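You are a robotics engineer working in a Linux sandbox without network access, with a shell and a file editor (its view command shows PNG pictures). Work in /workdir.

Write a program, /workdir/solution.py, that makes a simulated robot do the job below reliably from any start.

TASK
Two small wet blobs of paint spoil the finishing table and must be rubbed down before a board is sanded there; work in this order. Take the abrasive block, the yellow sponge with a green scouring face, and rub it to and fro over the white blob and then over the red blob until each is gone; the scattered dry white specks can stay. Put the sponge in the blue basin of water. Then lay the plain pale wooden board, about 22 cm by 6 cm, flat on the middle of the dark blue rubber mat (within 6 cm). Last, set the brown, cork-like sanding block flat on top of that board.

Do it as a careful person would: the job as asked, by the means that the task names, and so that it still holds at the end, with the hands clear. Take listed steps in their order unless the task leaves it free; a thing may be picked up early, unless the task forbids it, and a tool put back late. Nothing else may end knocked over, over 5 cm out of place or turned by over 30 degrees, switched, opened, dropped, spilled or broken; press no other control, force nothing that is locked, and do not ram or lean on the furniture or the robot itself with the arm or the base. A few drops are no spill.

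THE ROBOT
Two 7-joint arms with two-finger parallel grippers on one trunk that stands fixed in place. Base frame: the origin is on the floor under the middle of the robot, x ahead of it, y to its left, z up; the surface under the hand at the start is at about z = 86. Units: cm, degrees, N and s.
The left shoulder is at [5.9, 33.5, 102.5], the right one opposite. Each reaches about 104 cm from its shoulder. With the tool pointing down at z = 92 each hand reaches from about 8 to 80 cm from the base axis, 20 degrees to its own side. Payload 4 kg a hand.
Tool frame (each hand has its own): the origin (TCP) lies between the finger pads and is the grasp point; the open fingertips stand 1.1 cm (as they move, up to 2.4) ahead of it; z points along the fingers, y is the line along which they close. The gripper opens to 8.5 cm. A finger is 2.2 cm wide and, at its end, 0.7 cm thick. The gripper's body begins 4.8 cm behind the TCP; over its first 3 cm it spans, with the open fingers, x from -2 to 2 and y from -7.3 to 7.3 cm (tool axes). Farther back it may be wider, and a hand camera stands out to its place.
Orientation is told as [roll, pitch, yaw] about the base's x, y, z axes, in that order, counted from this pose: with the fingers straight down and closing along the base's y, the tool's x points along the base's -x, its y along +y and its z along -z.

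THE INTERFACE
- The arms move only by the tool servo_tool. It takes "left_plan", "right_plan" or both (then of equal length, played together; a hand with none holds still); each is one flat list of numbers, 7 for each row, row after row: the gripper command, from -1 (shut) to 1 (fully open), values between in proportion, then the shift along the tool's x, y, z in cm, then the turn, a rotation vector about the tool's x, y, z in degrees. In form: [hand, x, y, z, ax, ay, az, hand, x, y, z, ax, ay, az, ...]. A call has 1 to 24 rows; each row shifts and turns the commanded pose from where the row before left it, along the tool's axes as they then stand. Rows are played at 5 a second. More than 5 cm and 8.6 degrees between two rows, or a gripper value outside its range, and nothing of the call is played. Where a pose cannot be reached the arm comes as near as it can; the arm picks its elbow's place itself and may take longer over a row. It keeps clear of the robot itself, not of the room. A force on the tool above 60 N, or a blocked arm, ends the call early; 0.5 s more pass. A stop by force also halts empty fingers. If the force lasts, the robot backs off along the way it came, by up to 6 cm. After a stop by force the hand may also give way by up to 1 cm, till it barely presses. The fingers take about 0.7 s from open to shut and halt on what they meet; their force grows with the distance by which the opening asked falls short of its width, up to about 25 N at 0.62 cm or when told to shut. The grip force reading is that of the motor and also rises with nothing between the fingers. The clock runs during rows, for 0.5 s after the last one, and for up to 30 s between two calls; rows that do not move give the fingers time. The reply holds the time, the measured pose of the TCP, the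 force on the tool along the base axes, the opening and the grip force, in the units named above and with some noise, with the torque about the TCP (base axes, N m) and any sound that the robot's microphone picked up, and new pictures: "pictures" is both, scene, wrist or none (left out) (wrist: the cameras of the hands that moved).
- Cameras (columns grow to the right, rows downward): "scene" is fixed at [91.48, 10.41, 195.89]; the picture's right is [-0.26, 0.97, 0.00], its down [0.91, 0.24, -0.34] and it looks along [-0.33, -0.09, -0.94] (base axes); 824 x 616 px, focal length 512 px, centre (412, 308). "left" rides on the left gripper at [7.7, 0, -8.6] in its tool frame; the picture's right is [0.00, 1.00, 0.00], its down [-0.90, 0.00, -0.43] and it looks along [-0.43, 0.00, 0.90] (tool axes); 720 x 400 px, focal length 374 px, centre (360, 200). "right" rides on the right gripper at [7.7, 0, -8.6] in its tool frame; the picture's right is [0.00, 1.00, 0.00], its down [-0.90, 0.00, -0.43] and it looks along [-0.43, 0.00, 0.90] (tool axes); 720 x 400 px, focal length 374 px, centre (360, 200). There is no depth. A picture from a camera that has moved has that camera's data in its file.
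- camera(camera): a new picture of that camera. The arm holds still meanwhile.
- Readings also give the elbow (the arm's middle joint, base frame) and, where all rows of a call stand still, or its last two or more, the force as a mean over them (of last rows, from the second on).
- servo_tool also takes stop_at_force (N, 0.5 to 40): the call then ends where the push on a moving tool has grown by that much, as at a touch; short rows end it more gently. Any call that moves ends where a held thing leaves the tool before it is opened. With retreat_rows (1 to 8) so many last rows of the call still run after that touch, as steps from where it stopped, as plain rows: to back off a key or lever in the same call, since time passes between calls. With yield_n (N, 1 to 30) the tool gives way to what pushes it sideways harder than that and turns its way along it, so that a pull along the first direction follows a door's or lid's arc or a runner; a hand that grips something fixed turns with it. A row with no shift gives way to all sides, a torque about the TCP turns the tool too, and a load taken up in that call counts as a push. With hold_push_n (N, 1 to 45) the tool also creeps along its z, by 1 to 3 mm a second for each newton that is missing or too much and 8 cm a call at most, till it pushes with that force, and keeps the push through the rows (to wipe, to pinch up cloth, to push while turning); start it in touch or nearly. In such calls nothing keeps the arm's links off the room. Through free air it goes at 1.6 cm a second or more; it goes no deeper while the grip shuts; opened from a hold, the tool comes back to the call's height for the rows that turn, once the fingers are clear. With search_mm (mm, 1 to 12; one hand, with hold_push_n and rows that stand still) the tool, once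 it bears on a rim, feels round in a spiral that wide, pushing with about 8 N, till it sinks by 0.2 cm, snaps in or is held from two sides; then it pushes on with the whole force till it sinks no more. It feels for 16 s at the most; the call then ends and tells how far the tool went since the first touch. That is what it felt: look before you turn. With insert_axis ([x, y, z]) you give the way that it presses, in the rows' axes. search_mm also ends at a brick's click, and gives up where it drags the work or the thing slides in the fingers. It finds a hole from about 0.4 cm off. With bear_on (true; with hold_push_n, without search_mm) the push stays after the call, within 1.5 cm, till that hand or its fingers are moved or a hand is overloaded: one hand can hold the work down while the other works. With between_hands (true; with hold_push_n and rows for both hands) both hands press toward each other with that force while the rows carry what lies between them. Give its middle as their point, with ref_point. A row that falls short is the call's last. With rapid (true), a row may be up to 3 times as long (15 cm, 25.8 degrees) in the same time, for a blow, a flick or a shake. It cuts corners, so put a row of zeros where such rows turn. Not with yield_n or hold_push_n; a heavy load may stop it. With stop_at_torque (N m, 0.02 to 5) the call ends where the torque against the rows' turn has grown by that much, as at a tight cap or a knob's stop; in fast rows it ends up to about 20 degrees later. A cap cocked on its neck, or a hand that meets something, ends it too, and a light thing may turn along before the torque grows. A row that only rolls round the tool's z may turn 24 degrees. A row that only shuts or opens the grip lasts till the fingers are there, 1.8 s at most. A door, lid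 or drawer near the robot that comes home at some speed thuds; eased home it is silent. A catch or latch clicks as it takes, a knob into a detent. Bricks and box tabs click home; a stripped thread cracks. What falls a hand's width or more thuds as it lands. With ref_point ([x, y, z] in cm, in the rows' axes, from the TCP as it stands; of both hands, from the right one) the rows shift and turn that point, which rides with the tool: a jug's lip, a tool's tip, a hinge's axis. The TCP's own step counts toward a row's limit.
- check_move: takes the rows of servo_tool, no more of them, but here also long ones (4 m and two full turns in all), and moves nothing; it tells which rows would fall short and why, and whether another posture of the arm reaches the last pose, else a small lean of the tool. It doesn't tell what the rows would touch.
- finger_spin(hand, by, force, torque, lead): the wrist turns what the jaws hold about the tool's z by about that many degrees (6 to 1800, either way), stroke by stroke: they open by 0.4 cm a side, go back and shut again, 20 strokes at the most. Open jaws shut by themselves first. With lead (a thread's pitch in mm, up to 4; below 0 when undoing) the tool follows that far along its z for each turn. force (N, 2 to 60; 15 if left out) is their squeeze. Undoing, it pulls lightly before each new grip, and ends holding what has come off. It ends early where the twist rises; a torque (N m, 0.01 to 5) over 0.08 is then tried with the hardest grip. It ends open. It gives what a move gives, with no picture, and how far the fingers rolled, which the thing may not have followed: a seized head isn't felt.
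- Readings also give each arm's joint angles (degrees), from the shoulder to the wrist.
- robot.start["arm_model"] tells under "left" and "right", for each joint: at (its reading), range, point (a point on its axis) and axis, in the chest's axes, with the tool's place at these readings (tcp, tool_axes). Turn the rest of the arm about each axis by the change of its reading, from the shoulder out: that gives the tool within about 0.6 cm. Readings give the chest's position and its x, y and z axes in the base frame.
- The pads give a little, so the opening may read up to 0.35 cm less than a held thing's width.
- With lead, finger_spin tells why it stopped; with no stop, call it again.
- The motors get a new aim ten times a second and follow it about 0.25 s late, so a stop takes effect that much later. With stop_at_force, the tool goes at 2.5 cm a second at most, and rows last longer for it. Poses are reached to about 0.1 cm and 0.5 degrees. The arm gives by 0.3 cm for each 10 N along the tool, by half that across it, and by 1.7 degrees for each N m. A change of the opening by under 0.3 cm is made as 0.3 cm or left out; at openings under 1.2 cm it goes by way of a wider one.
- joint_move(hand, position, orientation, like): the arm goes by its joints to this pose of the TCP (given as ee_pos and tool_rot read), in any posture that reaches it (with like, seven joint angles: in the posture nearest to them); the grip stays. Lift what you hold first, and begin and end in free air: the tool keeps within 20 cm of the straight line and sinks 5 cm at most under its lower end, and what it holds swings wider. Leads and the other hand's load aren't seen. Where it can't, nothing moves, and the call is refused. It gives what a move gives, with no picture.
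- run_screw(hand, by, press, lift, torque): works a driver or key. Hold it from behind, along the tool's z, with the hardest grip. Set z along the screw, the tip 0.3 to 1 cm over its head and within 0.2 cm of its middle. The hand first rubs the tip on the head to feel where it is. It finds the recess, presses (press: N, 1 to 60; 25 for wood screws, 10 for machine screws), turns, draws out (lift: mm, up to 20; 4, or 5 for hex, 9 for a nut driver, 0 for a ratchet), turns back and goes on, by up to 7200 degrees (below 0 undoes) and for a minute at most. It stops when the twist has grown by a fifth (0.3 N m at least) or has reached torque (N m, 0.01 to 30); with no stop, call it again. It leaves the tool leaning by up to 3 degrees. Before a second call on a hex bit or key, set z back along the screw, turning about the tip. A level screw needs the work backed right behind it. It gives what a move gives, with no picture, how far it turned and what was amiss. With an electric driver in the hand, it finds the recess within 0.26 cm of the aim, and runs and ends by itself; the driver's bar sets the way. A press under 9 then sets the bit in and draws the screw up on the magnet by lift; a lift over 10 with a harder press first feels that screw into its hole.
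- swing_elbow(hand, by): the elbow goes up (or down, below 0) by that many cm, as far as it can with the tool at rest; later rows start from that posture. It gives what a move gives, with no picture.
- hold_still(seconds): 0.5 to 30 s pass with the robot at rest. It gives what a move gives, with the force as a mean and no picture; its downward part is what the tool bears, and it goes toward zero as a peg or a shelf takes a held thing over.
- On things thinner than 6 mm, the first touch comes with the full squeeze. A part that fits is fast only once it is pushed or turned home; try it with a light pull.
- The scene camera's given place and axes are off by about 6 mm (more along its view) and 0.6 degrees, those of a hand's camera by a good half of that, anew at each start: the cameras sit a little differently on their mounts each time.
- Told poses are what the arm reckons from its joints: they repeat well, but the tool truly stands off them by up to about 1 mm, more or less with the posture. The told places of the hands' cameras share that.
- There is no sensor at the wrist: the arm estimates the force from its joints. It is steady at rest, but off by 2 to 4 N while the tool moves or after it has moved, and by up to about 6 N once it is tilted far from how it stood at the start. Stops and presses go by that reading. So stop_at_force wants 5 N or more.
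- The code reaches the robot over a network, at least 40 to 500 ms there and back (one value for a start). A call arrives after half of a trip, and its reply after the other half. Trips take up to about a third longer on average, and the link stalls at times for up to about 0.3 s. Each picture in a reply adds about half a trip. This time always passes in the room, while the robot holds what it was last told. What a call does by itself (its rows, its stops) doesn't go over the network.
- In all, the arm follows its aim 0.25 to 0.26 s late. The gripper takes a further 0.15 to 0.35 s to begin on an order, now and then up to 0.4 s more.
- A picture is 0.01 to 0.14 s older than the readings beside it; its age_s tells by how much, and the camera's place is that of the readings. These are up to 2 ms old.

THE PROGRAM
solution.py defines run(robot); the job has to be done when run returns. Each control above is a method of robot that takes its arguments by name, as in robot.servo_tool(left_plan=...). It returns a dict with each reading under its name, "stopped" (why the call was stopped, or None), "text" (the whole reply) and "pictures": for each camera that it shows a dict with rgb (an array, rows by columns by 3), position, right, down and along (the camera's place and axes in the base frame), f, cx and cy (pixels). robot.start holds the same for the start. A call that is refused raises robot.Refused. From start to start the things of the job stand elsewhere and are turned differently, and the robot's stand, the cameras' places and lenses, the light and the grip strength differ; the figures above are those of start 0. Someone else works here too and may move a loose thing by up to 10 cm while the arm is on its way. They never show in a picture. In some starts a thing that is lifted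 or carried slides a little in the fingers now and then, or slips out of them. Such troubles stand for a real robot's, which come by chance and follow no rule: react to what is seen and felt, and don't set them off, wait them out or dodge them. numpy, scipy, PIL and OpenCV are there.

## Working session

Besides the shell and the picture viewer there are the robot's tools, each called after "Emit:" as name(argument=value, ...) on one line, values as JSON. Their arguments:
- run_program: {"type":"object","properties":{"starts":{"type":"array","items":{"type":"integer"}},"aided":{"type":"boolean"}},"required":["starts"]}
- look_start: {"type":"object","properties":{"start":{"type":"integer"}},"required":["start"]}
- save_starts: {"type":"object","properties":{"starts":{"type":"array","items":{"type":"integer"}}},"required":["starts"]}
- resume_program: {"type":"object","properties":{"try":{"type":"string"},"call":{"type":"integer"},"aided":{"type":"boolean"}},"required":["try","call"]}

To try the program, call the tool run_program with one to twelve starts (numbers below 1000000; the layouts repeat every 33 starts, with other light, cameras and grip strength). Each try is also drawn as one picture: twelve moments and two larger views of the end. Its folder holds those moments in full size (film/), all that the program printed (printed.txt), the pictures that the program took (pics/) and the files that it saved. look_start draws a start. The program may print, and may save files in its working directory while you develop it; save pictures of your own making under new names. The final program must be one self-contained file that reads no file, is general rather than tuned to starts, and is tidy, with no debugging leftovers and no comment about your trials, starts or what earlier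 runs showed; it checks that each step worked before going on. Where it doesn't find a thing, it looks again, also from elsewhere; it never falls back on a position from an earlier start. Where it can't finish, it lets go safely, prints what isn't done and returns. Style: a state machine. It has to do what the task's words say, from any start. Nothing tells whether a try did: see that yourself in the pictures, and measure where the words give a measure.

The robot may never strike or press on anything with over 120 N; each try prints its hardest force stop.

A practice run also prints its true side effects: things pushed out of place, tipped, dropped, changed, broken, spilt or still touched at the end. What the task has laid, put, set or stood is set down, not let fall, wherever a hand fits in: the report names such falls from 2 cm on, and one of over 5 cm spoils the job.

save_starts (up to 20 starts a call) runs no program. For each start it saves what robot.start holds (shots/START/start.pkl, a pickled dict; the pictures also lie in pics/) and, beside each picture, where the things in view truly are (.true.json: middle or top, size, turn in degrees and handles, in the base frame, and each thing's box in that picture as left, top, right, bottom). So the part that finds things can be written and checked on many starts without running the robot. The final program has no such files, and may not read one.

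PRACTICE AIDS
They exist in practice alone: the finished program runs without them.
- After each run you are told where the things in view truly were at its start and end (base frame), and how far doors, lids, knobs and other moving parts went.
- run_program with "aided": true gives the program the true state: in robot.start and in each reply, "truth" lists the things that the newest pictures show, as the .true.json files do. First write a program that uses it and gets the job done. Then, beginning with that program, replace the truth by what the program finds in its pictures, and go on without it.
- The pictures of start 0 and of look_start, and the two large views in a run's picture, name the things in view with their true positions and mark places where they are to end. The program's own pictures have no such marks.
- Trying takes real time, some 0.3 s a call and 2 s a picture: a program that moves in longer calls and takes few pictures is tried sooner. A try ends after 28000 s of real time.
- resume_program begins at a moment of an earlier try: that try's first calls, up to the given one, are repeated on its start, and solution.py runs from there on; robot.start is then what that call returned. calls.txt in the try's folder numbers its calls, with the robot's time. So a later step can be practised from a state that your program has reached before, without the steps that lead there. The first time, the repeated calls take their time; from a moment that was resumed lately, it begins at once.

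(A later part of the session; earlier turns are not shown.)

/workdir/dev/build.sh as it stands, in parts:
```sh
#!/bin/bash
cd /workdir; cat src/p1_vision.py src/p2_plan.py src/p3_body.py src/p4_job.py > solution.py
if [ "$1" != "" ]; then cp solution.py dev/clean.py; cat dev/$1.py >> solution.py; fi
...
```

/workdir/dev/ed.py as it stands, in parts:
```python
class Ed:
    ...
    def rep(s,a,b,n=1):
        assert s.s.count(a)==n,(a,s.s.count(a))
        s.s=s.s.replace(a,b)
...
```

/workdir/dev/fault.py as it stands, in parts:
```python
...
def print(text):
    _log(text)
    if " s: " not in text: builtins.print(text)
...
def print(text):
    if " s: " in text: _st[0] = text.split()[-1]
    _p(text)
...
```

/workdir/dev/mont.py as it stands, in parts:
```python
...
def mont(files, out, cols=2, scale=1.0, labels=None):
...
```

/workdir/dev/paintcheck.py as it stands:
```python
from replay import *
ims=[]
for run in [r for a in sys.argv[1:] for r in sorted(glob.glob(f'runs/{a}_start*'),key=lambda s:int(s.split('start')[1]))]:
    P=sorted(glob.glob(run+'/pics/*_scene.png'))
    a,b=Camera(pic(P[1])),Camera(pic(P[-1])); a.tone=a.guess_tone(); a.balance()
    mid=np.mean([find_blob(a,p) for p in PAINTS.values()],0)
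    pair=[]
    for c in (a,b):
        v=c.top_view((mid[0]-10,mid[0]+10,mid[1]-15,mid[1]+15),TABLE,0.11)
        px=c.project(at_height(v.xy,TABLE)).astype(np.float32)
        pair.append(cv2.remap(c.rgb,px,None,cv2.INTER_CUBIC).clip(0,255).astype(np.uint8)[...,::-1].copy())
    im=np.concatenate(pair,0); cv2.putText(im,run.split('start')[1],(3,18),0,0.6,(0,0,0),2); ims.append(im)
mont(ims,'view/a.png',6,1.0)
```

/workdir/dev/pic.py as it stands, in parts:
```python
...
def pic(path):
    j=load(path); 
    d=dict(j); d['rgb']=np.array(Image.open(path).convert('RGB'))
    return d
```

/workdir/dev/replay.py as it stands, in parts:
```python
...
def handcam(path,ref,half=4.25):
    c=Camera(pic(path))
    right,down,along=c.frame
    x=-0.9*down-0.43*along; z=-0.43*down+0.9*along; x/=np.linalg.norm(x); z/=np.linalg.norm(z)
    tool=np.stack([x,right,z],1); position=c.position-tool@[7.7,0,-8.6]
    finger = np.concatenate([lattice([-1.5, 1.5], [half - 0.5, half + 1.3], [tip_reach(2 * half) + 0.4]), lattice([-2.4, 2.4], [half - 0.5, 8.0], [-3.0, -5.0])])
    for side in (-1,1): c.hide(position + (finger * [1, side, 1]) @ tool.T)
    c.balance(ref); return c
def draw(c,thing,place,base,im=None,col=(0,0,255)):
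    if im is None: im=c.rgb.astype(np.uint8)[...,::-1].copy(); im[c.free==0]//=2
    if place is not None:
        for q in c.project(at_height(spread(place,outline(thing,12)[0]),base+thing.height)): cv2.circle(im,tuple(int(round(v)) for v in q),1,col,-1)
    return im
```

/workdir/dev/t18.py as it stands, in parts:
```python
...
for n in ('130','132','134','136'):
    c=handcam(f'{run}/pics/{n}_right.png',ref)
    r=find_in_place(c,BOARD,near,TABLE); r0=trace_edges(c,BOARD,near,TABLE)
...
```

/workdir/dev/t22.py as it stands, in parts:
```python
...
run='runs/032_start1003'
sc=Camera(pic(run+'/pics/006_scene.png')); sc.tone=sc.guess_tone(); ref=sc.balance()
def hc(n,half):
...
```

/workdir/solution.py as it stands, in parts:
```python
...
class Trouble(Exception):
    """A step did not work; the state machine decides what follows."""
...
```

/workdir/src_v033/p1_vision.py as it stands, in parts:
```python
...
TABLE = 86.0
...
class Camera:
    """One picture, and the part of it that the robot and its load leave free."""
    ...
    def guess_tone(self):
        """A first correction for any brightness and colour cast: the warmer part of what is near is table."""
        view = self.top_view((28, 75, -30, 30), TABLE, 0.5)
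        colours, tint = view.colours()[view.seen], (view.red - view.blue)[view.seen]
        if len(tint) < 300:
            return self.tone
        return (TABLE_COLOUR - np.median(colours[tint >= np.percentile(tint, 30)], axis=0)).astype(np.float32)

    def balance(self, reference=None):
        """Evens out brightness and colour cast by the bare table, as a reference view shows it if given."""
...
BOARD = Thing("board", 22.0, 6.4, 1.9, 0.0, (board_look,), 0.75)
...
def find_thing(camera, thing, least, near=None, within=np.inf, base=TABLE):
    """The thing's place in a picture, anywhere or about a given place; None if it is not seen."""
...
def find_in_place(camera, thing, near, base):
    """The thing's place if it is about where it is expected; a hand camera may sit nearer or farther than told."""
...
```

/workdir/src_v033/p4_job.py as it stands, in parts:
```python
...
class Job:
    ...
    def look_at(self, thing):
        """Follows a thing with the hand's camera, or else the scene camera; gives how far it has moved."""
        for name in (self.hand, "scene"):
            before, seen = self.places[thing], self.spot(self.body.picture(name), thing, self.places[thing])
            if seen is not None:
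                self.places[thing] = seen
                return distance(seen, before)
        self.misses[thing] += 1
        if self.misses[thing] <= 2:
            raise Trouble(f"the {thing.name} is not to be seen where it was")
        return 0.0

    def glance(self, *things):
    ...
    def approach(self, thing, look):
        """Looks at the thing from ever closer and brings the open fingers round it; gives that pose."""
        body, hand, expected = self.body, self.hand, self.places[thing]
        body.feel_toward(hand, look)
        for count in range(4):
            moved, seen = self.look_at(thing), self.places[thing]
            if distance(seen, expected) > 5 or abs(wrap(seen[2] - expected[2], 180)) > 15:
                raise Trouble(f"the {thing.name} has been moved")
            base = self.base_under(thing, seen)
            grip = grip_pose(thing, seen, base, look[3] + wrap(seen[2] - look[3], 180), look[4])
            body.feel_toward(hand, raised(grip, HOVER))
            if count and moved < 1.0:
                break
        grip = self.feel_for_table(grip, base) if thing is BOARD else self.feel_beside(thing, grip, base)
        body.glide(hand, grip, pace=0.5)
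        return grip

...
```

```bash
cd /workdir && md5sum solution.py && python3 dev/paintcheck.py 033 && cp view/a.png view/b.png && ls runs/033_start1003/pics | grep png | tr '\n' ' '; echo; ls runs/033_start1019/pics | grep png | tr '\n' ' '
```

```text
98bafd5ed3068df80229043155947830  solution.py
000_left.png 000_right.png 000_scene.png 006_scene.png 011_right.png 015_scene.png 020_left.png 022_left.png 030_scene.png 050_left.png 070_left.png 071_scene.png 088_left.png 107_left.png 125_left.png 126_scene.png 130_left.png 141_scene.png 142_scene.png 146_right.png 148_right.png 150_right.png 152_right.png 160_scene.png 163_right.png 166_right.png 172_scene.png 175_scene.png 182_scene.png 183_scene.png 186_right.png 188_right.png 204_scene.png 205_scene.png 208_right.png 210_right.png 217_scene.png 220_right.png 228_scene.png 
000_left.png 000_right.png 000_scene.png 007_scene.png 012_right.png 015_scene.png 020_left.png 023_left.png 030_scene.png 053_left.png 073_left.png 074_scene.png 091_left.png 110_left.png 125_left.png 143_left.png 144_scene.png 147_left.png 158_scene.png 159_scene.png 163_right.png 165_right.png 171_scene.png 174_scene.png 181_scene.png 182_scene.png 185_right.png 188_right.png 203_scene.png 204_scene.png 207_right.png 209_right.png 216_scene.png 219_right.png 227_scene.png 
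```

View /workdir/view/b.png

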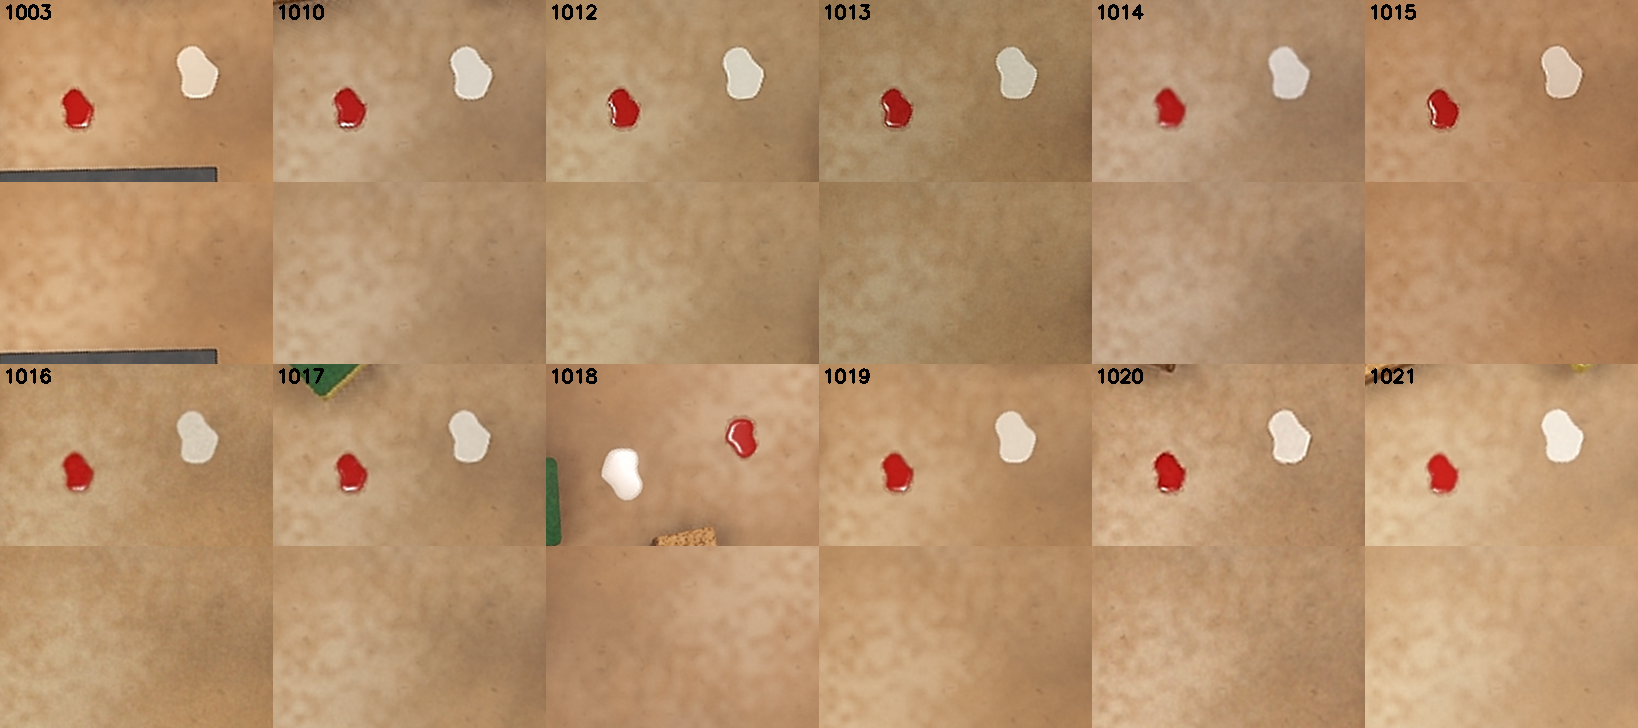

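```bash
cd /workdir && python3 - <<'E'
import sys; sys.path.insert(0,'dev')
from replay import *
ims=[]
run='runs/033_start1003'
sc=Camera(pic(run+'/pics/006_scene.png')); sc.tone=sc.guess_tone(); ref=sc.balance()
s2=Camera(pic(run+'/pics/142_scene.png')); s2.tone=sc.tone; near=find_thing(s2,BOARD,0.6); print('scene',near)
for n in '146 148 150 152'.split():
    c=handcam(f'{run}/pics/{n}_right.png',ref); r=find_in_place(c,BOARD,near,TABLE); print(n,c.position,r)
    im=draw(c,BOARD,r,TABLE,draw(c,BOARD,near,TABLE,col=(255,0,0))); cv2.putText(im,n,(5,20),0,0.6,(255,255,255),1); ims.append(im)
    if r is not None: near=r
s2=Camera(pic(run+'/pics/160_scene.png')); s2.tone=sc.tone; print('scene after',find_thing(s2,BOARD,0.6))
mont(ims,'view/a.png',2,0.9)
ims=[cv2.imread(f'runs/033_start1019/pics/{n}_left.png') for n in '091 110 125 143'.split()]
mont(ims,'view/b.png',2,1.0)
E
awk '$2>=277 && $2<=312' runs/033_start1003/calls.txt | tr '\n' ';'
```

```text
scene [ 56.9  -27.94 180.15]
146 [ 54.35 -27.1  113.02] [ 56.91 -27.14 179.65]
148 [ 59.01 -27.11 104.11] [ 58.25 -25.37 178.65]
150 [ 60.25 -25.3  104.18] [ 59.35 -25.31 178.15]
152 [ 61.49 -25.29 104.15] [ 60.88 -24.92 175.65]
scene after [ 62.84 -32.77  -0.84]
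109 277.2 s joint_move;110 277.3 s camera;111 280.1 s camera;112 288.5 s joint_move;113 295.5 s servo_tool;114 295.6 s camera;115 300.5 s servo_tool;116 300.6 s camera;117 302.4 s servo_tool;118 302.5 s camera;119 304.0 s servo_tool;120 304.1 s camera;121 305.5 s servo_tool;122 308.5 s servo_tool;123 309.8 s servo_tool;124 310.8 s servo_tool;
```

View /workdir/view/a.png

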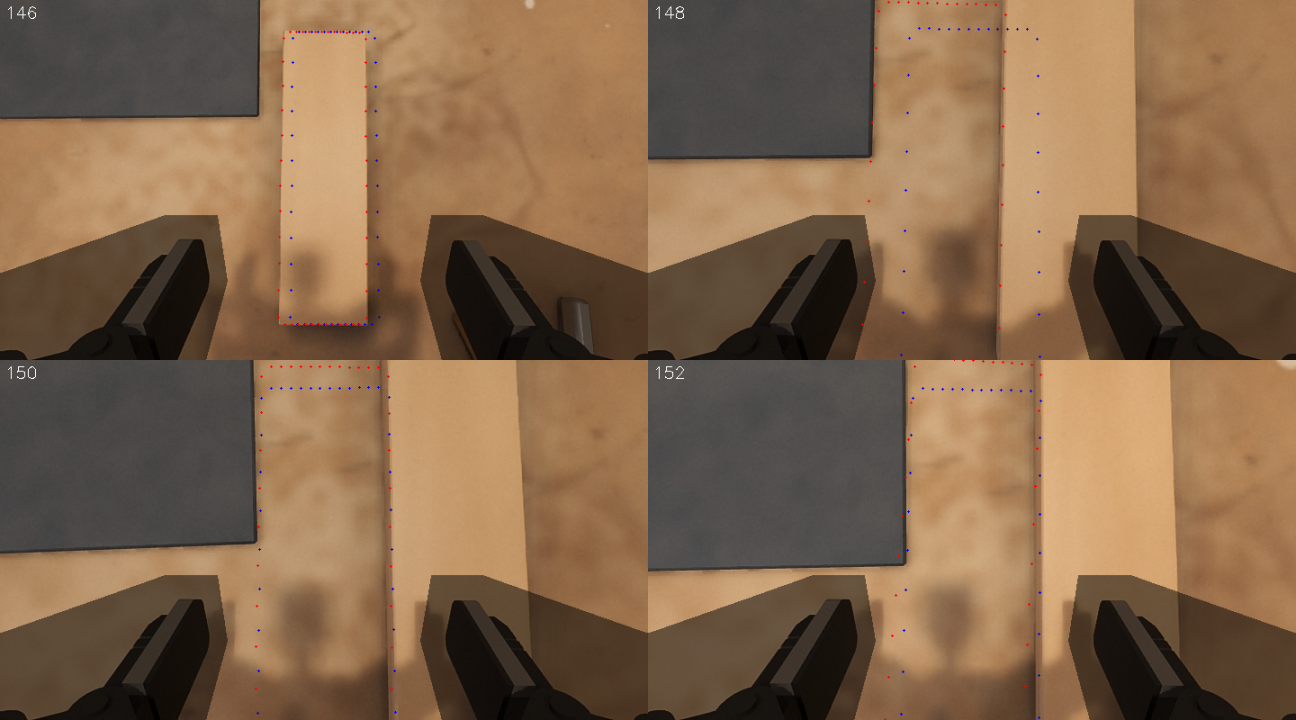

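View /workdir/view/b.png

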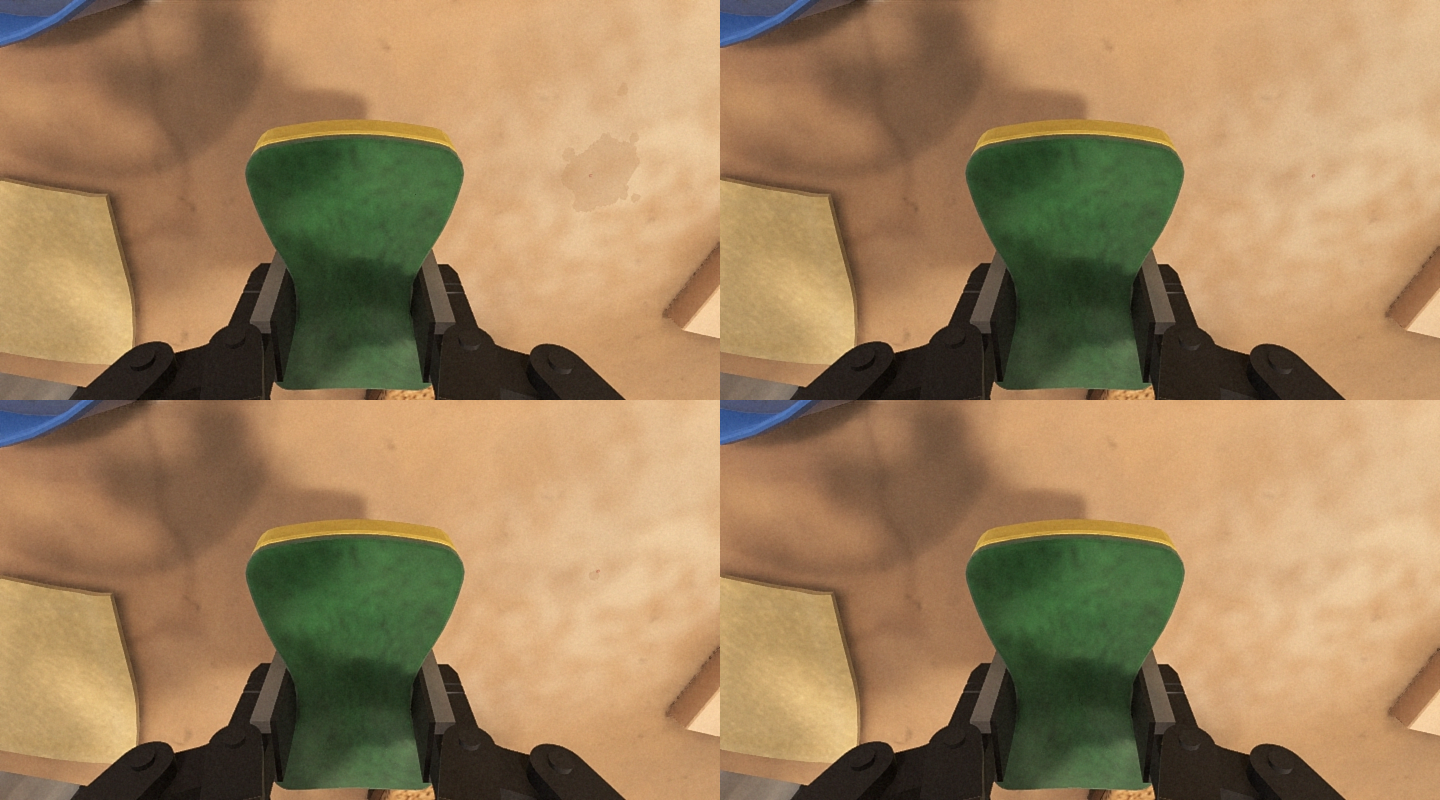

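```bash
cd /workdir && python3 - <<'E'
import sys; sys.path.insert(0,'dev')
from ed import Ed
with Ed('p4_job.py') as e:
    e.rep('''        self.misses[thing] += 1
        if self.misses[thing] <= 2:
            raise Trouble(f"the {thing.name} is not to be seen where it was")
        return 0.0
''','''        self.doubt(thing, "is not to be seen where it was")
        return 0.0

    def doubt(self, thing, reason):
        """Breaks off to look afresh; if that has not helped twice, the hand goes on by its last find and by touch."""
        self.misses[thing] += 1
        if self.misses[thing] <= 2:
            raise Trouble(f"the {thing.name} {reason}")
''')
    e.rep('''            if count and moved < 1.0:
                break
        grip =''','''            if count and moved < 1.0:
                break
        else:
            self.doubt(thing, "shows elsewhere at each look")
        grip =''')
E
dev/build.sh && awk 'length>120' solution.py | wc -l; md5sum solution.py; cp -r src src_v034
```

```text
0
cccc84950c43f63646bbe2a31abe4997  solution.py
```

View /workdir/runs/033_start1017/film.png

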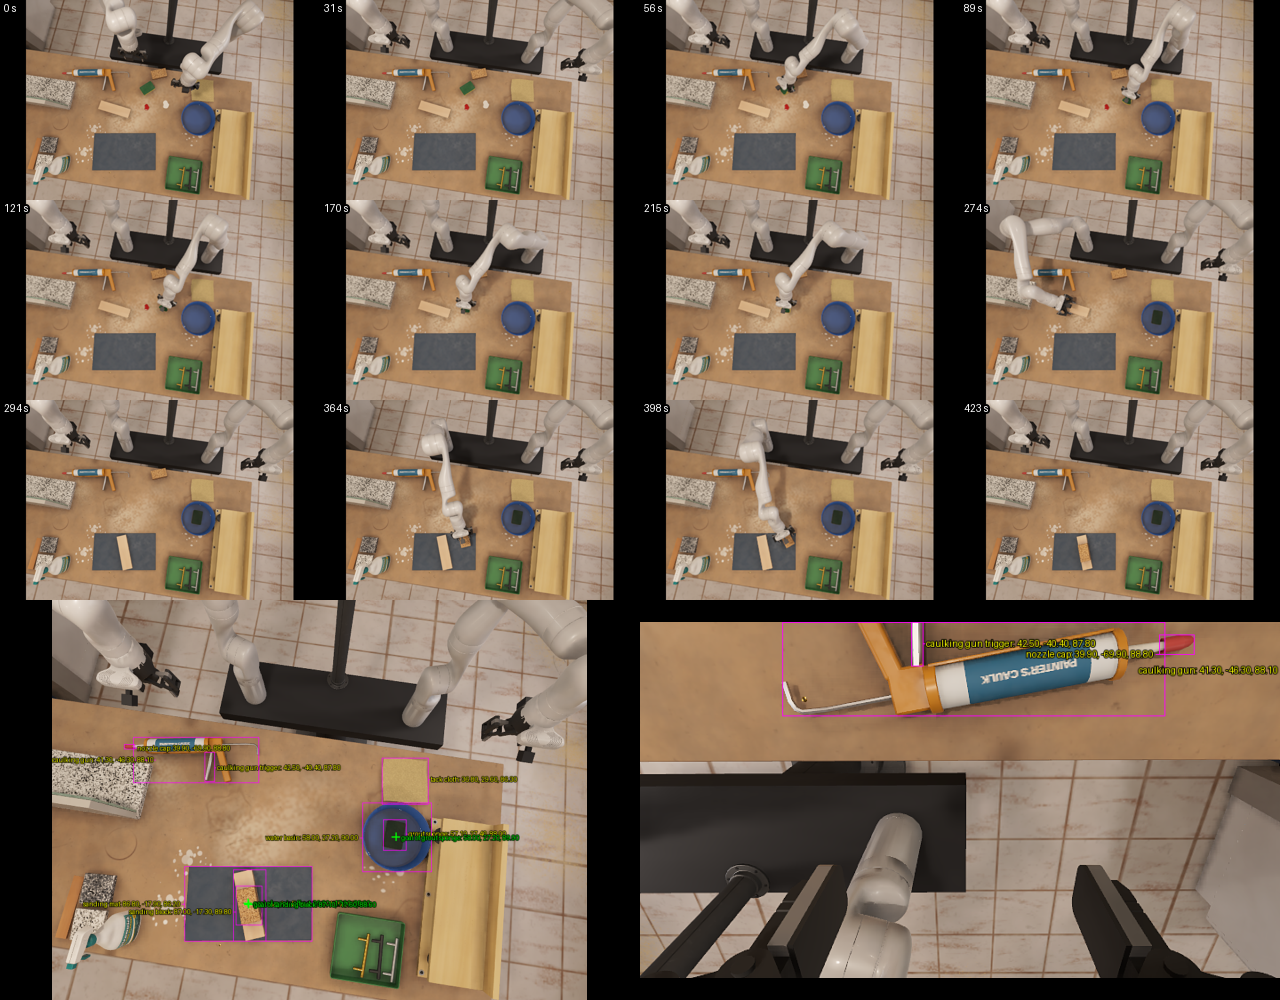

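Emit:
run_program(starts=[1022,1023,1024,1025,1026,1027,1028,1029,1030,1031,1032,2008])

```text
start 1022: the program ran to its end; ended at 360 s after 145 calls; force stops 0; side effects: none; picture: runs/034_start1022/film.png
truly, at the start (base frame, cm): grout sponge middle [26.7, 4.3, 87.6]; water basin middle [56.6, 30.0, 90.0], turned -87.0 degrees; maple offcut middle [59.0, -28.9, 86.9], turned 102.0 degrees; sanding mat middle [87.5, -13.1, 86.2], turned -96.0 degrees; sanding block middle [26.4, -14.5, 87.5], turned -166.0 degrees; caulking gun trigger middle [37.5, -40.4, 87.8], turned to -0.0 degrees (shut 0.0, open 20.0); tack cloth middle [31.8, 29.6, 86.3], its own corners [[39.0, 38.6, 86.4], [23.4, 36.9, 86.3], [24.8, 21.2, 86.3], [40.4, 22.9, 86.4]], 100% lying open; caulking gun middle [36.3, -46.3, 88.1], turned 10.0 degrees
truly, at the end (base frame, cm): grout sponge middle [56.6, 30.1, 88.0]; water basin middle [56.6, 30.0, 90.0], turned -87.0 degrees; maple offcut middle [87.8, -13.3, 87.3], turned 147.0 degrees; sanding mat middle [87.5, -13.1, 86.2], turned -96.0 degrees; sanding block middle [87.3, -13.5, 89.8], turned -33.0 degrees; caulking gun middle [36.3, -46.3, 88.1], turned 10.0 degrees; caulking gun trigger middle [37.5, -40.4, 87.8], turned to -0.0 degrees (shut 0.0, open 20.0); tack cloth middle [31.8, 29.6, 86.3], its own corners [[39.0, 38.6, 86.4], [23.4, 36.9, 86.3], [24.8, 21.2, 86.3], [40.4, 22.9, 86.4]], 100% lying open; nozzle cap middle [34.9, -69.9, 88.8], turned 10.0 degrees
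truly, parts that move: caulking gun trigger turns from 0 (shut) to 20 (open) degrees: -0 at the start, -0 to -0 on the way, -0 at the end; plinth frame turns from -1 (shut) to 1 (open) degrees: -1 at the start, -1 to -1 on the way, -1 at the end
0 s: find_blobs
27 s: take_sponge
58 s: rub_white
134 s: rub_red
216 s: dunk_sponge
234 s: check_sponge
239 s: take_board
281 s: lay_board
294 s: check_board
300 s: take_block
333 s: set_block
353 s: check_block
The job is done.

start 1023: the program ran to its end; ended at 450 s after 171 calls; force stops 0; side effects: none; picture: runs/034_start1023/film.png
truly, at the start (base frame, cm): grout sponge middle [37.1, 2.9, 87.6]; water basin middle [63.9, 28.3, 90.0], turned -4.0 degrees; maple offcut middle [59.8, -21.8, 86.9], turned -120.0 degrees; sanding mat middle [87.0, -11.5, 86.2], turned 102.0 degrees; sanding block middle [34.2, -7.4, 87.5], turned 0.0 degrees; caulking gun trigger middle [37.5, -30.4, 87.8], turned to -0.0 degrees (shut 0.0, open 20.0); caulking gun middle [36.3, -36.3, 88.1], turned 10.0 degrees; tack cloth middle [31.8, 39.6, 86.3], its own corners [[39.0, 48.6, 86.4], [23.4, 46.9, 86.3], [24.8, 31.2, 86.3], [40.4, 32.9, 86.4]], 100% lying open
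truly, at the end (base frame, cm): grout sponge middle [64.9, 27.6, 88.0]; water basin middle [63.9, 28.3, 90.0], turned -4.0 degrees; maple offcut middle [86.5, -12.0, 87.3], turned -163.0 degrees; sanding mat middle [87.0, -11.5, 86.2], turned 102.0 degrees; sanding block middle [87.3, -12.3, 89.8], turned 16.0 degrees; caulking gun middle [36.3, -36.3, 88.1], turned 10.0 degrees; tack cloth middle [31.8, 39.6, 86.3], its own corners [[39.0, 48.6, 86.4], [23.4, 46.9, 86.3], [24.8, 31.2, 86.3], [40.4, 32.9, 86.4]], 100% lying open; nozzle cap middle [34.9, -59.9, 88.8], turned 10.0 degrees; caulking gun trigger middle [37.5, -30.4, 87.8], turned to -0.0 degrees (shut 0.0, open 20.0)
truly, parts that move: caulking gun trigger turns from 0 (shut) to 20 (open) degrees: -0 at the start, -0 to -0 on the way, -0 at the end; plinth frame turns from -1 (shut) to 1 (open) degrees: -1 at the start, -1 to -1 on the way, -1 at the end
0 s: find_blobs
28 s: take_sponge
64 s: rub_white
151 s: rub_red
270 s: dunk_sponge
289 s: check_sponge
294 s: take_board
330 s: lay_board
  trouble: the board has left the hand
336 s: check_board
341 s: take_board
375 s: lay_board
388 s: check_board
393 s: take_block
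426 s: set_block
445 s: check_block
The job is done.

start 1024: the program ran to its end; ended at 467 s after 197 calls; force stops 0; side effects: none; picture: runs/034_start1024/film.png
truly, at the start (base frame, cm): grout sponge middle [26.1, 16.8, 87.6]; water basin middle [66.5, 18.4, 90.0], turned 176.0 degrees; maple offcut middle [52.0, -22.0, 86.9], turned 180.0 degrees; sanding mat middle [86.5, -23.6, 86.2], turned 111.0 degrees; sanding block middle [25.9, -12.1, 87.5], turned 142.0 degrees; caulking gun trigger middle [37.5, -40.4, 87.8], turned to -0.0 degrees (shut 0.0, open 20.0); tack cloth middle [31.8, 29.6, 86.3], its own corners [[39.0, 38.6, 86.4], [23.4, 36.9, 86.3], [24.8, 21.2, 86.3], [40.4, 22.9, 86.4]], 100% lying open; caulking gun middle [36.3, -46.3, 88.1], turned 10.0 degrees
truly, at the end (base frame, cm): grout sponge middle [66.0, 19.1, 88.0]; water basin middle [66.5, 18.4, 90.0], turned 176.0 degrees; maple offcut middle [86.2, -23.9, 87.3], turned 180.0 degrees; sanding mat middle [86.5, -23.6, 86.2], turned 111.0 degrees; sanding block middle [86.7, -23.4, 89.8], turned -1.0 degrees; caulking gun middle [36.3, -46.3, 88.1], turned 10.0 degrees; caulking gun trigger middle [37.5, -40.4, 87.8], turned to -0.0 degrees (shut 0.0, open 20.0); tack cloth middle [31.8, 29.6, 86.3], its own corners [[39.0, 38.6, 86.4], [23.4, 36.9, 86.3], [24.8, 21.2, 86.3], [40.4, 22.9, 86.4]], 100% lying open; nozzle cap middle [34.9, -69.9, 88.8], turned 10.0 degrees
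truly, parts that move: caulking gun trigger turns from 0 (shut) to 20 (open) degrees: -0 at the start, -0 to -0 on the way, -0 at the end; plinth frame turns from -1 (shut) to 1 (open) degrees: -1 at the start, -1 to -1 on the way, -1 at the end
0 s: find_blobs
25 s: take_sponge
56 s: rub_white
137 s: rub_red
216 s: dunk_sponge
234 s: check_sponge
239 s: take_board
272 s: lay_board
286 s: check_board
292 s: take_block
325 s: set_block
  trouble: the sanding block has left the hand
339 s: check_board
344 s: take_block
  trouble: the sanding block has left the hand
376 s: take_block
407 s: set_block
  trouble: the sanding block has left the hand
414 s: check_board
418 s: take_block
447 s: set_block
462 s: check_block
The job is done.

start 1025: the program ran to its end; ended at 439 s after 157 calls; force stops 0; side effects: none; picture: runs/034_start1025/film.png
truly, at the start (base frame, cm): grout sponge middle [35.8, 18.7, 87.6]; water basin middle [66.0, 22.1, 90.0], turned -8.0 degrees; maple offcut middle [60.7, -19.8, 86.9], turned 88.0 degrees; sanding mat middle [90.0, -15.6, 86.2], turned 85.0 degrees; sanding block middle [30.2, 0.9, 87.5], turned -34.0 degrees; caulking gun trigger middle [37.5, -35.4, 87.8], turned to -0.0 degrees (shut 0.0, open 20.0); caulking gun middle [36.3, -41.3, 88.1], turned 10.0 degrees; tack cloth middle [31.8, 34.6, 86.3], its own corners [[39.0, 43.6, 86.4], [23.4, 41.9, 86.3], [24.8, 26.2, 86.3], [40.4, 27.9, 86.4]], 100% lying open
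truly, at the end (base frame, cm): grout sponge middle [64.8, 22.3, 88.0]; water basin middle [66.0, 22.1, 90.0], turned -8.0 degrees; maple offcut middle [90.2, -16.4, 87.3], turned 28.0 degrees; sanding mat middle [90.0, -15.6, 86.2], turned 85.0 degrees; sanding block middle [90.3, -16.1, 89.8], turned -151.0 degrees; caulking gun middle [36.3, -41.3, 88.1], turned 10.0 degrees; caulking gun trigger middle [37.5, -35.4, 87.8], turned to -0.0 degrees (shut 0.0, open 20.0); tack cloth middle [31.8, 34.6, 86.3], its own corners [[39.0, 43.6, 86.4], [23.4, 41.9, 86.3], [24.8, 26.2, 86.3], [40.4, 27.9, 86.4]], 100% lying open; nozzle cap middle [34.9, -64.9, 88.8], turned 10.0 degrees
truly, parts that move: caulking gun trigger turns from 0 (shut) to 20 (open) degrees: -0 at the start, -0 to -0 on the way, -0 at the end; plinth frame turns from -1 (shut) to 1 (open) degrees: -1 at the start, -1 to -1 on the way, -1 at the end
0 s: find_blobs
28 s: take_sponge
64 s: rub_white
199 s: rub_red
288 s: dunk_sponge
311 s: check_sponge
317 s: take_board
354 s: lay_board
370 s: check_board
376 s: take_block
411 s: set_block
433 s: check_block
The job is done.

start 1026: the program ran to its end; ended at 593 s after 223 calls; force stops 0; side effects: none; picture: runs/034_start1026/film.png
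truly, at the start (base frame, cm): grout sponge middle [22.5, 15.3, 87.6]; water basin middle [59.1, 39.5, 90.0], turned 63.0 degrees; maple offcut middle [54.1, -26.4, 86.9], turned 93.0 degrees; sanding mat middle [86.4, -12.9, 86.2], turned -76.0 degrees; sanding block middle [29.1, 1.2, 87.5], turned -174.0 degrees; caulking gun trigger middle [37.5, -30.4, 87.8], turned to -0.0 degrees (shut 0.0, open 20.0); tack cloth middle [31.8, 39.6, 86.3], its own corners [[39.0, 48.6, 86.4], [23.4, 46.9, 86.3], [24.8, 31.2, 86.3], [40.4, 32.9, 86.4]], 100% lying open; caulking gun middle [36.3, -36.3, 88.1], turned 10.0 degrees
truly, at the end (base frame, cm): grout sponge middle [58.9, 40.2, 88.0]; water basin middle [59.1, 39.5, 90.0], turned 63.0 degrees; maple offcut middle [87.1, -12.8, 87.3], turned 32.0 degrees; sanding mat middle [86.4, -12.9, 86.2], turned -76.0 degrees; sanding block middle [87.4, -12.8, 89.8], turned -148.0 degrees; caulking gun middle [36.3, -36.3, 88.1], turned 10.0 degrees; tack cloth middle [31.8, 39.6, 86.3], its own corners [[39.0, 48.6, 86.4], [23.4, 46.9, 86.3], [24.8, 31.2, 86.3], [40.4, 32.9, 86.4]], 100% lying open; nozzle cap middle [34.9, -59.9, 88.8], turned 10.0 degrees; caulking gun trigger middle [37.5, -30.4, 87.8], turned to -0.0 degrees (shut 0.0, open 20.0)
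truly, parts that move: caulking gun trigger turns from 0 (shut) to 20 (open) degrees: -0 at the start, -0 to -0 on the way, -0 at the end; plinth frame turns from -1 (shut) to 1 (open) degrees: -1 at the start, -1 to -1 on the way, -1 at the end
0 s: find_blobs
25 s: take_sponge
55 s: rub_white
209 s: rub_red
404 s: dunk_sponge
422 s: check_sponge
427 s: take_board
468 s: lay_board
482 s: check_board
487 s: take_block
519 s: stop_over
532 s: check_board
538 s: take_block
572 s: set_block
588 s: check_block
The job is done.

start 1027: the program ran to its end; ended at 395 s after 160 calls; force stops 0; side effects: none; picture: runs/034_start1027/film.png
truly, at the start (base frame, cm): grout sponge middle [35.7, 13.6, 87.6]; water basin middle [59.1, 24.9, 90.0], turned -172.0 degrees; maple offcut middle [57.0, -22.0, 86.9], turned -180.0 degrees; sanding mat middle [90.0, -14.6, 86.2], turned 71.0 degrees; sanding block middle [29.6, -3.7, 87.5], turned 127.0 degrees; caulking gun trigger middle [42.5, -40.4, 87.8], turned to -0.0 degrees (shut 0.0, open 20.0); tack cloth middle [36.8, 29.7, 86.3], its own corners [[44.0, 38.6, 86.4], [28.3, 36.9, 86.3], [29.8, 21.2, 86.3], [45.4, 22.9, 86.4]], 100% lying open; caulking gun middle [41.3, -46.2, 88.1], turned 10.0 degrees
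truly, at the end (base frame, cm): grout sponge middle [58.7, 25.4, 88.0]; water basin middle [59.1, 24.9, 90.0], turned -172.0 degrees; maple offcut middle [90.6, -14.8, 87.3], turned -165.0 degrees; sanding mat middle [90.0, -14.6, 86.2], turned 71.0 degrees; sanding block middle [91.3, -15.0, 89.8], turned 15.0 degrees; caulking gun middle [41.3, -46.2, 88.1], turned 10.0 degrees; caulking gun trigger middle [42.5, -40.4, 87.8], turned to -0.0 degrees (shut 0.0, open 20.0); tack cloth middle [36.8, 29.7, 86.3], its own corners [[44.0, 38.6, 86.4], [28.3, 36.9, 86.3], [29.8, 21.2, 86.3], [45.4, 22.9, 86.4]], 100% lying open; nozzle cap middle [39.9, -69.9, 88.8], turned 10.0 degrees
truly, parts that move: caulking gun trigger turns from 0 (shut) to 20 (open) degrees: -0 at the start, -0 to -0 on the way, -0 at the end; plinth frame turns from -1 (shut) to 1 (open) degrees: -1 at the start, -1 to -1 on the way, -1 at the end
0 s: find_blobs
27 s: take_sponge
58 s: rub_white
140 s: rub_red
220 s: dunk_sponge
238 s: check_sponge
244 s: take_board
280 s: lay_board
295 s: check_board
300 s: take_block
331 s: set_block
  trouble: the sanding block has left the hand
337 s: check_board
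343 s: take_block
373 s: set_block
390 s: check_block
The job is done.

start 1028: the program ran to its end; ended at 430 s after 155 calls; force stops 0; side effects: none; picture: runs/034_start1028/film.png
truly, at the start (base frame, cm): grout sponge middle [24.4, 12.9, 87.6]; water basin middle [64.8, 28.2, 90.0], turned -12.0 degrees; maple offcut middle [70.3, -20.6, 86.9], turned -104.0 degrees; sanding mat middle [90.6, -11.7, 86.2], turned 94.0 degrees; sanding block middle [26.0, -5.8, 87.5], turned 111.0 degrees; caulking gun trigger middle [37.5, -35.4, 87.8], turned to -0.0 degrees (shut 0.0, open 20.0); tack cloth middle [31.8, 34.7, 86.3], its own corners [[39.0, 43.6, 86.4], [23.3, 41.9, 86.3], [24.8, 26.2, 86.3], [40.4, 27.9, 86.4]], 100% lying open; caulking gun middle [36.3, -41.2, 88.1], turned 10.0 degrees
truly, at the end (base frame, cm): grout sponge middle [64.5, 28.7, 88.0]; water basin middle [64.8, 28.2, 90.0], turned -12.0 degrees; maple offcut middle [91.0, -11.7, 87.3], turned -149.0 degrees; sanding mat middle [90.6, -11.7, 86.2], turned 94.0 degrees; sanding block middle [91.8, -11.7, 89.8], turned 32.0 degrees; caulking gun middle [36.3, -41.2, 88.1], turned 10.0 degrees; caulking gun trigger middle [37.5, -35.4, 87.8], turned to -0.0 degrees (shut 0.0, open 20.0); tack cloth middle [31.8, 34.7, 86.3], its own corners [[39.0, 43.6, 86.4], [23.3, 41.9, 86.3], [24.8, 26.2, 86.3], [40.4, 27.9, 86.4]], 100% lying open; nozzle cap middle [34.9, -64.9, 88.8], turned 10.0 degrees
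truly, parts that move: caulking gun trigger turns from 0 (shut) to 20 (open) degrees: -0 at the start, -0 to -0 on the way, -0 at the end; plinth frame turns from -1 (shut) to 1 (open) degrees: -1 at the start, -1 to -1 on the way, -1 at the end; spray bottle trigger turns from 0 (shut) to 20 (open) degrees: -0 at the start, -0 to -0 on the way, -0 at the end
0 s: find_blobs
28 s: take_sponge
65 s: rub_white
148 s: rub_red
236 s: dunk_sponge
260 s: check_sponge
267 s: take_board
  trouble: the board has left the hand
306 s: take_board
347 s: lay_board
361 s: check_board
367 s: take_block
402 s: set_block
424 s: check_block
The job is done.

start 1029: the program ran to its end; ended at 385 s after 161 calls; force stops 0; side effects: none; picture: runs/034_start1029/film.png
truly, at the start (base frame, cm): grout sponge middle [33.4, 14.7, 87.6]; water basin middle [65.8, 25.6, 90.0], turned -2.0 degrees; maple offcut middle [63.6, -26.5, 86.9], turned 79.0 degrees; sanding mat middle [87.1, -23.4, 86.2], turned -80.0 degrees; sanding block middle [38.6, -10.0, 87.5], turned 104.0 degrees; tack cloth middle [36.8, 29.6, 86.3], its own corners [[44.0, 38.5, 86.4], [28.4, 36.8, 86.3], [29.8, 21.2, 86.3], [45.4, 22.9, 86.4]], 100% lying open; caulking gun trigger middle [42.5, -40.4, 87.8], turned to -0.0 degrees (shut 0.0, open 20.0)
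truly, at the end (base frame, cm): grout sponge middle [66.0, 26.1, 88.0]; water basin middle [65.8, 25.6, 90.0], turned -2.0 degrees; maple offcut middle [88.2, -23.4, 87.3], turned 35.0 degrees; sanding mat middle [87.1, -23.4, 86.2], turned -80.0 degrees; sanding block middle [87.4, -22.8, 89.8], turned 35.0 degrees; caulking gun middle [41.3, -46.3, 88.1], turned 10.0 degrees; caulking gun trigger middle [42.5, -40.4, 87.8], turned to -0.0 degrees (shut 0.0, open 20.0); tack cloth middle [36.8, 29.6, 86.3], its own corners [[44.0, 38.5, 86.4], [28.4, 36.8, 86.3], [29.8, 21.2, 86.3], [45.4, 22.9, 86.4]], 100% lying open; nozzle cap middle [39.9, -69.9, 88.8], turned 10.0 degrees
truly, parts that move: caulking gun trigger turns from 0 (shut) to 20 (open) degrees: -0 at the start, -0 to -0 on the way, -0 at the end; plinth frame turns from -1 (shut) to 1 (open) degrees: -1 at the start, -1 to -1 on the way, -1 at the end
0 s: find_blobs
26 s: take_sponge
59 s: rub_white
143 s: rub_red
228 s: dunk_sponge
247 s: check_sponge
254 s: take_board
  trouble: the board has been moved
280 s: take_board
316 s: lay_board
328 s: check_board
333 s: take_block
364 s: set_block
381 s: check_block
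The job is done.

start 1030: the program ran to its end; ended at 356 s after 138 calls; force stops 0; side effects: none; picture: runs/034_start1030/film.png
truly, at the start (base frame, cm): grout sponge middle [33.8, 12.2, 87.6]; water basin middle [63.1, 10.1, 90.0], turned -90.0 degrees; maple offcut middle [65.2, -35.0, 86.9], turned -117.0 degrees; sanding mat middle [90.4, -19.2, 86.2], turned -81.0 degrees; sanding block middle [37.9, -9.4, 87.5], turned 68.0 degrees; tack cloth middle [31.8, 29.6, 86.3], its own corners [[39.0, 38.6, 86.4], [23.4, 36.9, 86.3], [24.8, 21.2, 86.3], [40.4, 22.9, 86.4]], 100% lying open; caulking gun trigger middle [37.5, -40.4, 87.8], turned to -0.0 degrees (shut 0.0, open 20.0); caulking gun middle [36.3, -46.3, 88.1], turned 10.0 degrees
truly, at the end (base frame, cm): grout sponge middle [63.3, 9.9, 88.0]; water basin middle [63.1, 10.1, 90.0], turned -90.0 degrees; maple offcut middle [90.3, -19.1, 87.3], turned -162.0 degrees; sanding mat middle [90.4, -19.2, 86.2], turned -81.0 degrees; sanding block middle [90.3, -19.1, 89.8], turned 18.0 degrees; caulking gun middle [36.3, -46.3, 88.1], turned 10.0 degrees; caulking gun trigger middle [37.5, -40.4, 87.8], turned to -0.0 degrees (shut 0.0, open 20.0); tack cloth middle [31.8, 29.6, 86.3], its own corners [[39.0, 38.6, 86.4], [23.4, 36.9, 86.3], [24.8, 21.2, 86.3], [40.4, 22.9, 86.4]], 100% lying open; nozzle cap middle [34.9, -69.9, 88.8], turned 10.0 degrees
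truly, parts that move: caulking gun trigger turns from 0 (shut) to 20 (open) degrees: -0 at the start, -0 to -0 on the way, -0 at the end; plinth frame turns from -1 (shut) to 1 (open) degrees: -1 at the start, -1 to -1 on the way, -1 at the end; spray bottle trigger turns from 0 (shut) to 20 (open) degrees: -0 at the start, -0 to -0 on the way, -0 at the end
0 s: find_blobs
27 s: take_sponge
60 s: rub_white
127 s: rub_red
211 s: dunk_sponge
233 s: check_sponge
239 s: take_board
275 s: lay_board
289 s: check_board
295 s: take_block
327 s: set_block
346 s: check_block
The job is done.

start 1031: the program ran to its end; ended at 389 s after 155 calls; force stops 0; side effects: none; picture: runs/034_start1031/film.png
truly, at the start (base frame, cm): grout sponge middle [28.0, 19.9, 87.6]; water basin middle [67.0, 33.5, 90.0], turned -94.0 degrees; maple offcut middle [59.9, -31.2, 86.9], turned 85.0 degrees; sanding mat middle [81.7, -13.5, 86.2], turned 96.0 degrees; sanding block middle [26.7, -6.8, 87.5], turned 97.0 degrees; tack cloth middle [31.8, 34.6, 86.3], its own corners [[39.0, 43.6, 86.4], [23.4, 41.9, 86.3], [24.8, 26.2, 86.3], [40.4, 27.9, 86.4]], 100% lying open; caulking gun trigger middle [37.5, -35.4, 87.8], turned to -0.0 degrees (shut 0.0, open 20.0); caulking gun middle [36.3, -41.3, 88.1], turned 10.0 degrees
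truly, at the end (base frame, cm): grout sponge middle [67.1, 33.0, 88.0]; water basin middle [67.0, 33.5, 90.0], turned -94.0 degrees; maple offcut middle [82.3, -13.6, 87.3], turned 40.0 degrees; sanding mat middle [81.7, -13.5, 86.2], turned 96.0 degrees; sanding block middle [82.3, -13.1, 89.8], turned 41.0 degrees; caulking gun middle [36.3, -41.3, 88.1], turned 10.0 degrees; caulking gun trigger middle [37.5, -35.4, 87.8], turned to -0.0 degrees (shut 0.0, open 20.0); tack cloth middle [31.8, 34.6, 86.3], its own corners [[39.0, 43.6, 86.4], [23.4, 41.9, 86.3], [24.8, 26.2, 86.3], [40.4, 27.9, 86.4]], 100% lying open; nozzle cap middle [34.9, -64.9, 88.8], turned 10.0 degrees
truly, parts that move: caulking gun trigger turns from 0 (shut) to 20 (open) degrees: -0 at the start, -0 to -0 on the way, -0 at the end; plinth frame turns from -1 (shut) to 1 (open) degrees: -1 at the start, -1 to -1 on the way, -1 at the end; leveling leg screw turns from -432 (shut) to 432 (open) degrees: -360 at the start, -360 to -360 on the way, -360 at the end
0 s: find_blobs
26 s: take_sponge
56 s: rub_white
135 s: rub_red
254 s: dunk_sponge
274 s: check_sponge
282 s: take_board
318 s: lay_board
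331 s: check_board
335 s: take_block
368 s: set_block
385 s: check_block
The job is done.

start 1032: the program ran to its end; ended at 422 s after 156 calls; force stops 0; side effects: none; picture: runs/034_start1032/film.png
truly, at the start (base frame, cm): grout sponge middle [28.9, 0.9, 87.6]; water basin middle [55.8, 21.7, 90.0], turned 109.0 degrees; maple offcut middle [57.8, -41.0, 86.9], turned -71.0 degrees; sanding mat middle [88.9, -18.2, 86.2], turned -170.0 degrees; sanding block middle [29.3, -20.4, 87.5], turned -166.0 degrees; tack cloth middle [31.8, 24.6, 86.3], its own corners [[39.0, 33.6, 86.4], [23.4, 31.9, 86.3], [24.8, 16.2, 86.3], [40.4, 17.9, 86.4]], 100% lying open; caulking gun trigger middle [37.5, -45.4, 87.8], turned to -0.0 degrees (shut 0.0, open 20.0); caulking gun middle [36.3, -51.3, 88.1], turned 10.0 degrees
truly, at the end (base frame, cm): grout sponge middle [55.7, 22.1, 88.0]; water basin middle [55.8, 21.7, 90.0], turned 109.0 degrees; maple offcut middle [89.2, -17.7, 87.3], turned -11.0 degrees; sanding mat middle [88.9, -18.2, 86.2], turned -170.0 degrees; sanding block middle [89.9, -17.7, 89.8], turned 169.0 degrees; caulking gun trigger middle [37.5, -45.4, 87.8], turned to -0.0 degrees (shut 0.0, open 20.0); caulking gun middle [36.3, -51.3, 88.1], turned 10.0 degrees; tack cloth middle [31.8, 24.6, 86.3], its own corners [[39.0, 33.6, 86.4], [23.4, 31.9, 86.3], [24.8, 16.2, 86.3], [40.4, 17.9, 86.4]], 100% lying open
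truly, parts that move: caulking gun trigger turns from 0 (shut) to 20 (open) degrees: -0 at the start, -0 to -0 on the way, -0 at the end; plinth frame turns from -1 (shut) to 1 (open) degrees: -1 at the start, -1 to -1 on the way, -1 at the end
0 s: find_blobs
26 s: take_sponge
59 s: rub_white
139 s: rub_red
222 s: dunk_sponge
242 s: check_sponge
248 s: take_board
294 s: lay_board
309 s: check_board
315 s: take_block
347 s: stop_over
360 s: check_board
366 s: take_block
397 s: set_block
415 s: check_block
The job is done.

start 2008: the program ran to its end; ended at 463 s after 190 calls; force stops 0; side effects: none; picture: runs/034_start2008/film.png
truly, at the start (base frame, cm): grout sponge middle [82.5, -20.6, 87.6]; water basin middle [64.2, -33.5, 90.0], turned -4.0 degrees; maple offcut middle [73.0, 17.0, 86.9], turned 0.0 degrees; sanding mat middle [38.2, 23.5, 86.2], turned 176.0 degrees; sanding block middle [90.9, -2.8, 87.5], turned -169.0 degrees; short brass bar pull middle [32.8, -26.5, 86.9], turned -3.0 degrees; pull tray middle [35.0, -28.0, 88.0], turned 0.0 degrees; short black bar pull middle [32.9, -31.4, 86.9], turned 1.0 degrees; short nickel bar pull middle [32.8, -36.0, 86.9], turned -1.0 degrees; leveling leg screw middle [35.0, -51.0, 91.1], turned to -360.0 degrees (shut -432.0, open 432.0)
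truly, at the end (base frame, cm): grout sponge middle [64.0, -33.7, 88.0]; water basin middle [64.2, -33.5, 90.0], turned -4.0 degrees; maple offcut middle [38.7, 23.0, 87.3], turned 60.0 degrees; sanding mat middle [38.2, 23.5, 86.2], turned 176.0 degrees; sanding block middle [38.9, 22.9, 89.8], turned -119.0 degrees; spray bottle middle [30.0, 50.0, 99.5], turned 0.0 degrees; short nickel bar pull middle [32.8, -36.0, 86.9], turned -1.0 degrees; plinth frame middle [55.0, -57.0, 95.9], turned to -1.0 degrees (shut -1.0, open 1.0); short black bar pull middle [32.9, -31.4, 86.9], turned 1.0 degrees; pull tray middle [35.0, -28.0, 88.0], turned 0.0 degrees; short brass bar pull middle [32.8, -26.5, 86.9], turned -3.0 degrees
truly, parts that move: leveling leg screw turns from -432 (shut) to 432 (open) degrees: -360 at the start, -360 to -360 on the way, -360 at the end; plinth frame turns from -1 (shut) to 1 (open) degrees: -1 at the start, -1 to -1 on the way, -1 at the end; caulking gun trigger turns from 0 (shut) to 20 (open) degrees: -0 at the start, -0 to -0 on the way, -0 at the end
0 s: find_blobs
28 s: take_sponge
60 s: rub_white
134 s: rub_red
  trouble: the right hand fell short of its pose
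  trouble: the right hand fell short of its pose
194 s: rub_red
  trouble: no way on with the sponge
  trouble: no way on with the sponge
  trouble: the right hand fell short of its pose
200 s: take_sponge
235 s: rub_red
319 s: dunk_sponge
339 s: check_sponge
346 s: take_board
381 s: lay_board
395 s: check_board
404 s: take_block
436 s: set_block
455 s: check_block
The job is done.
```

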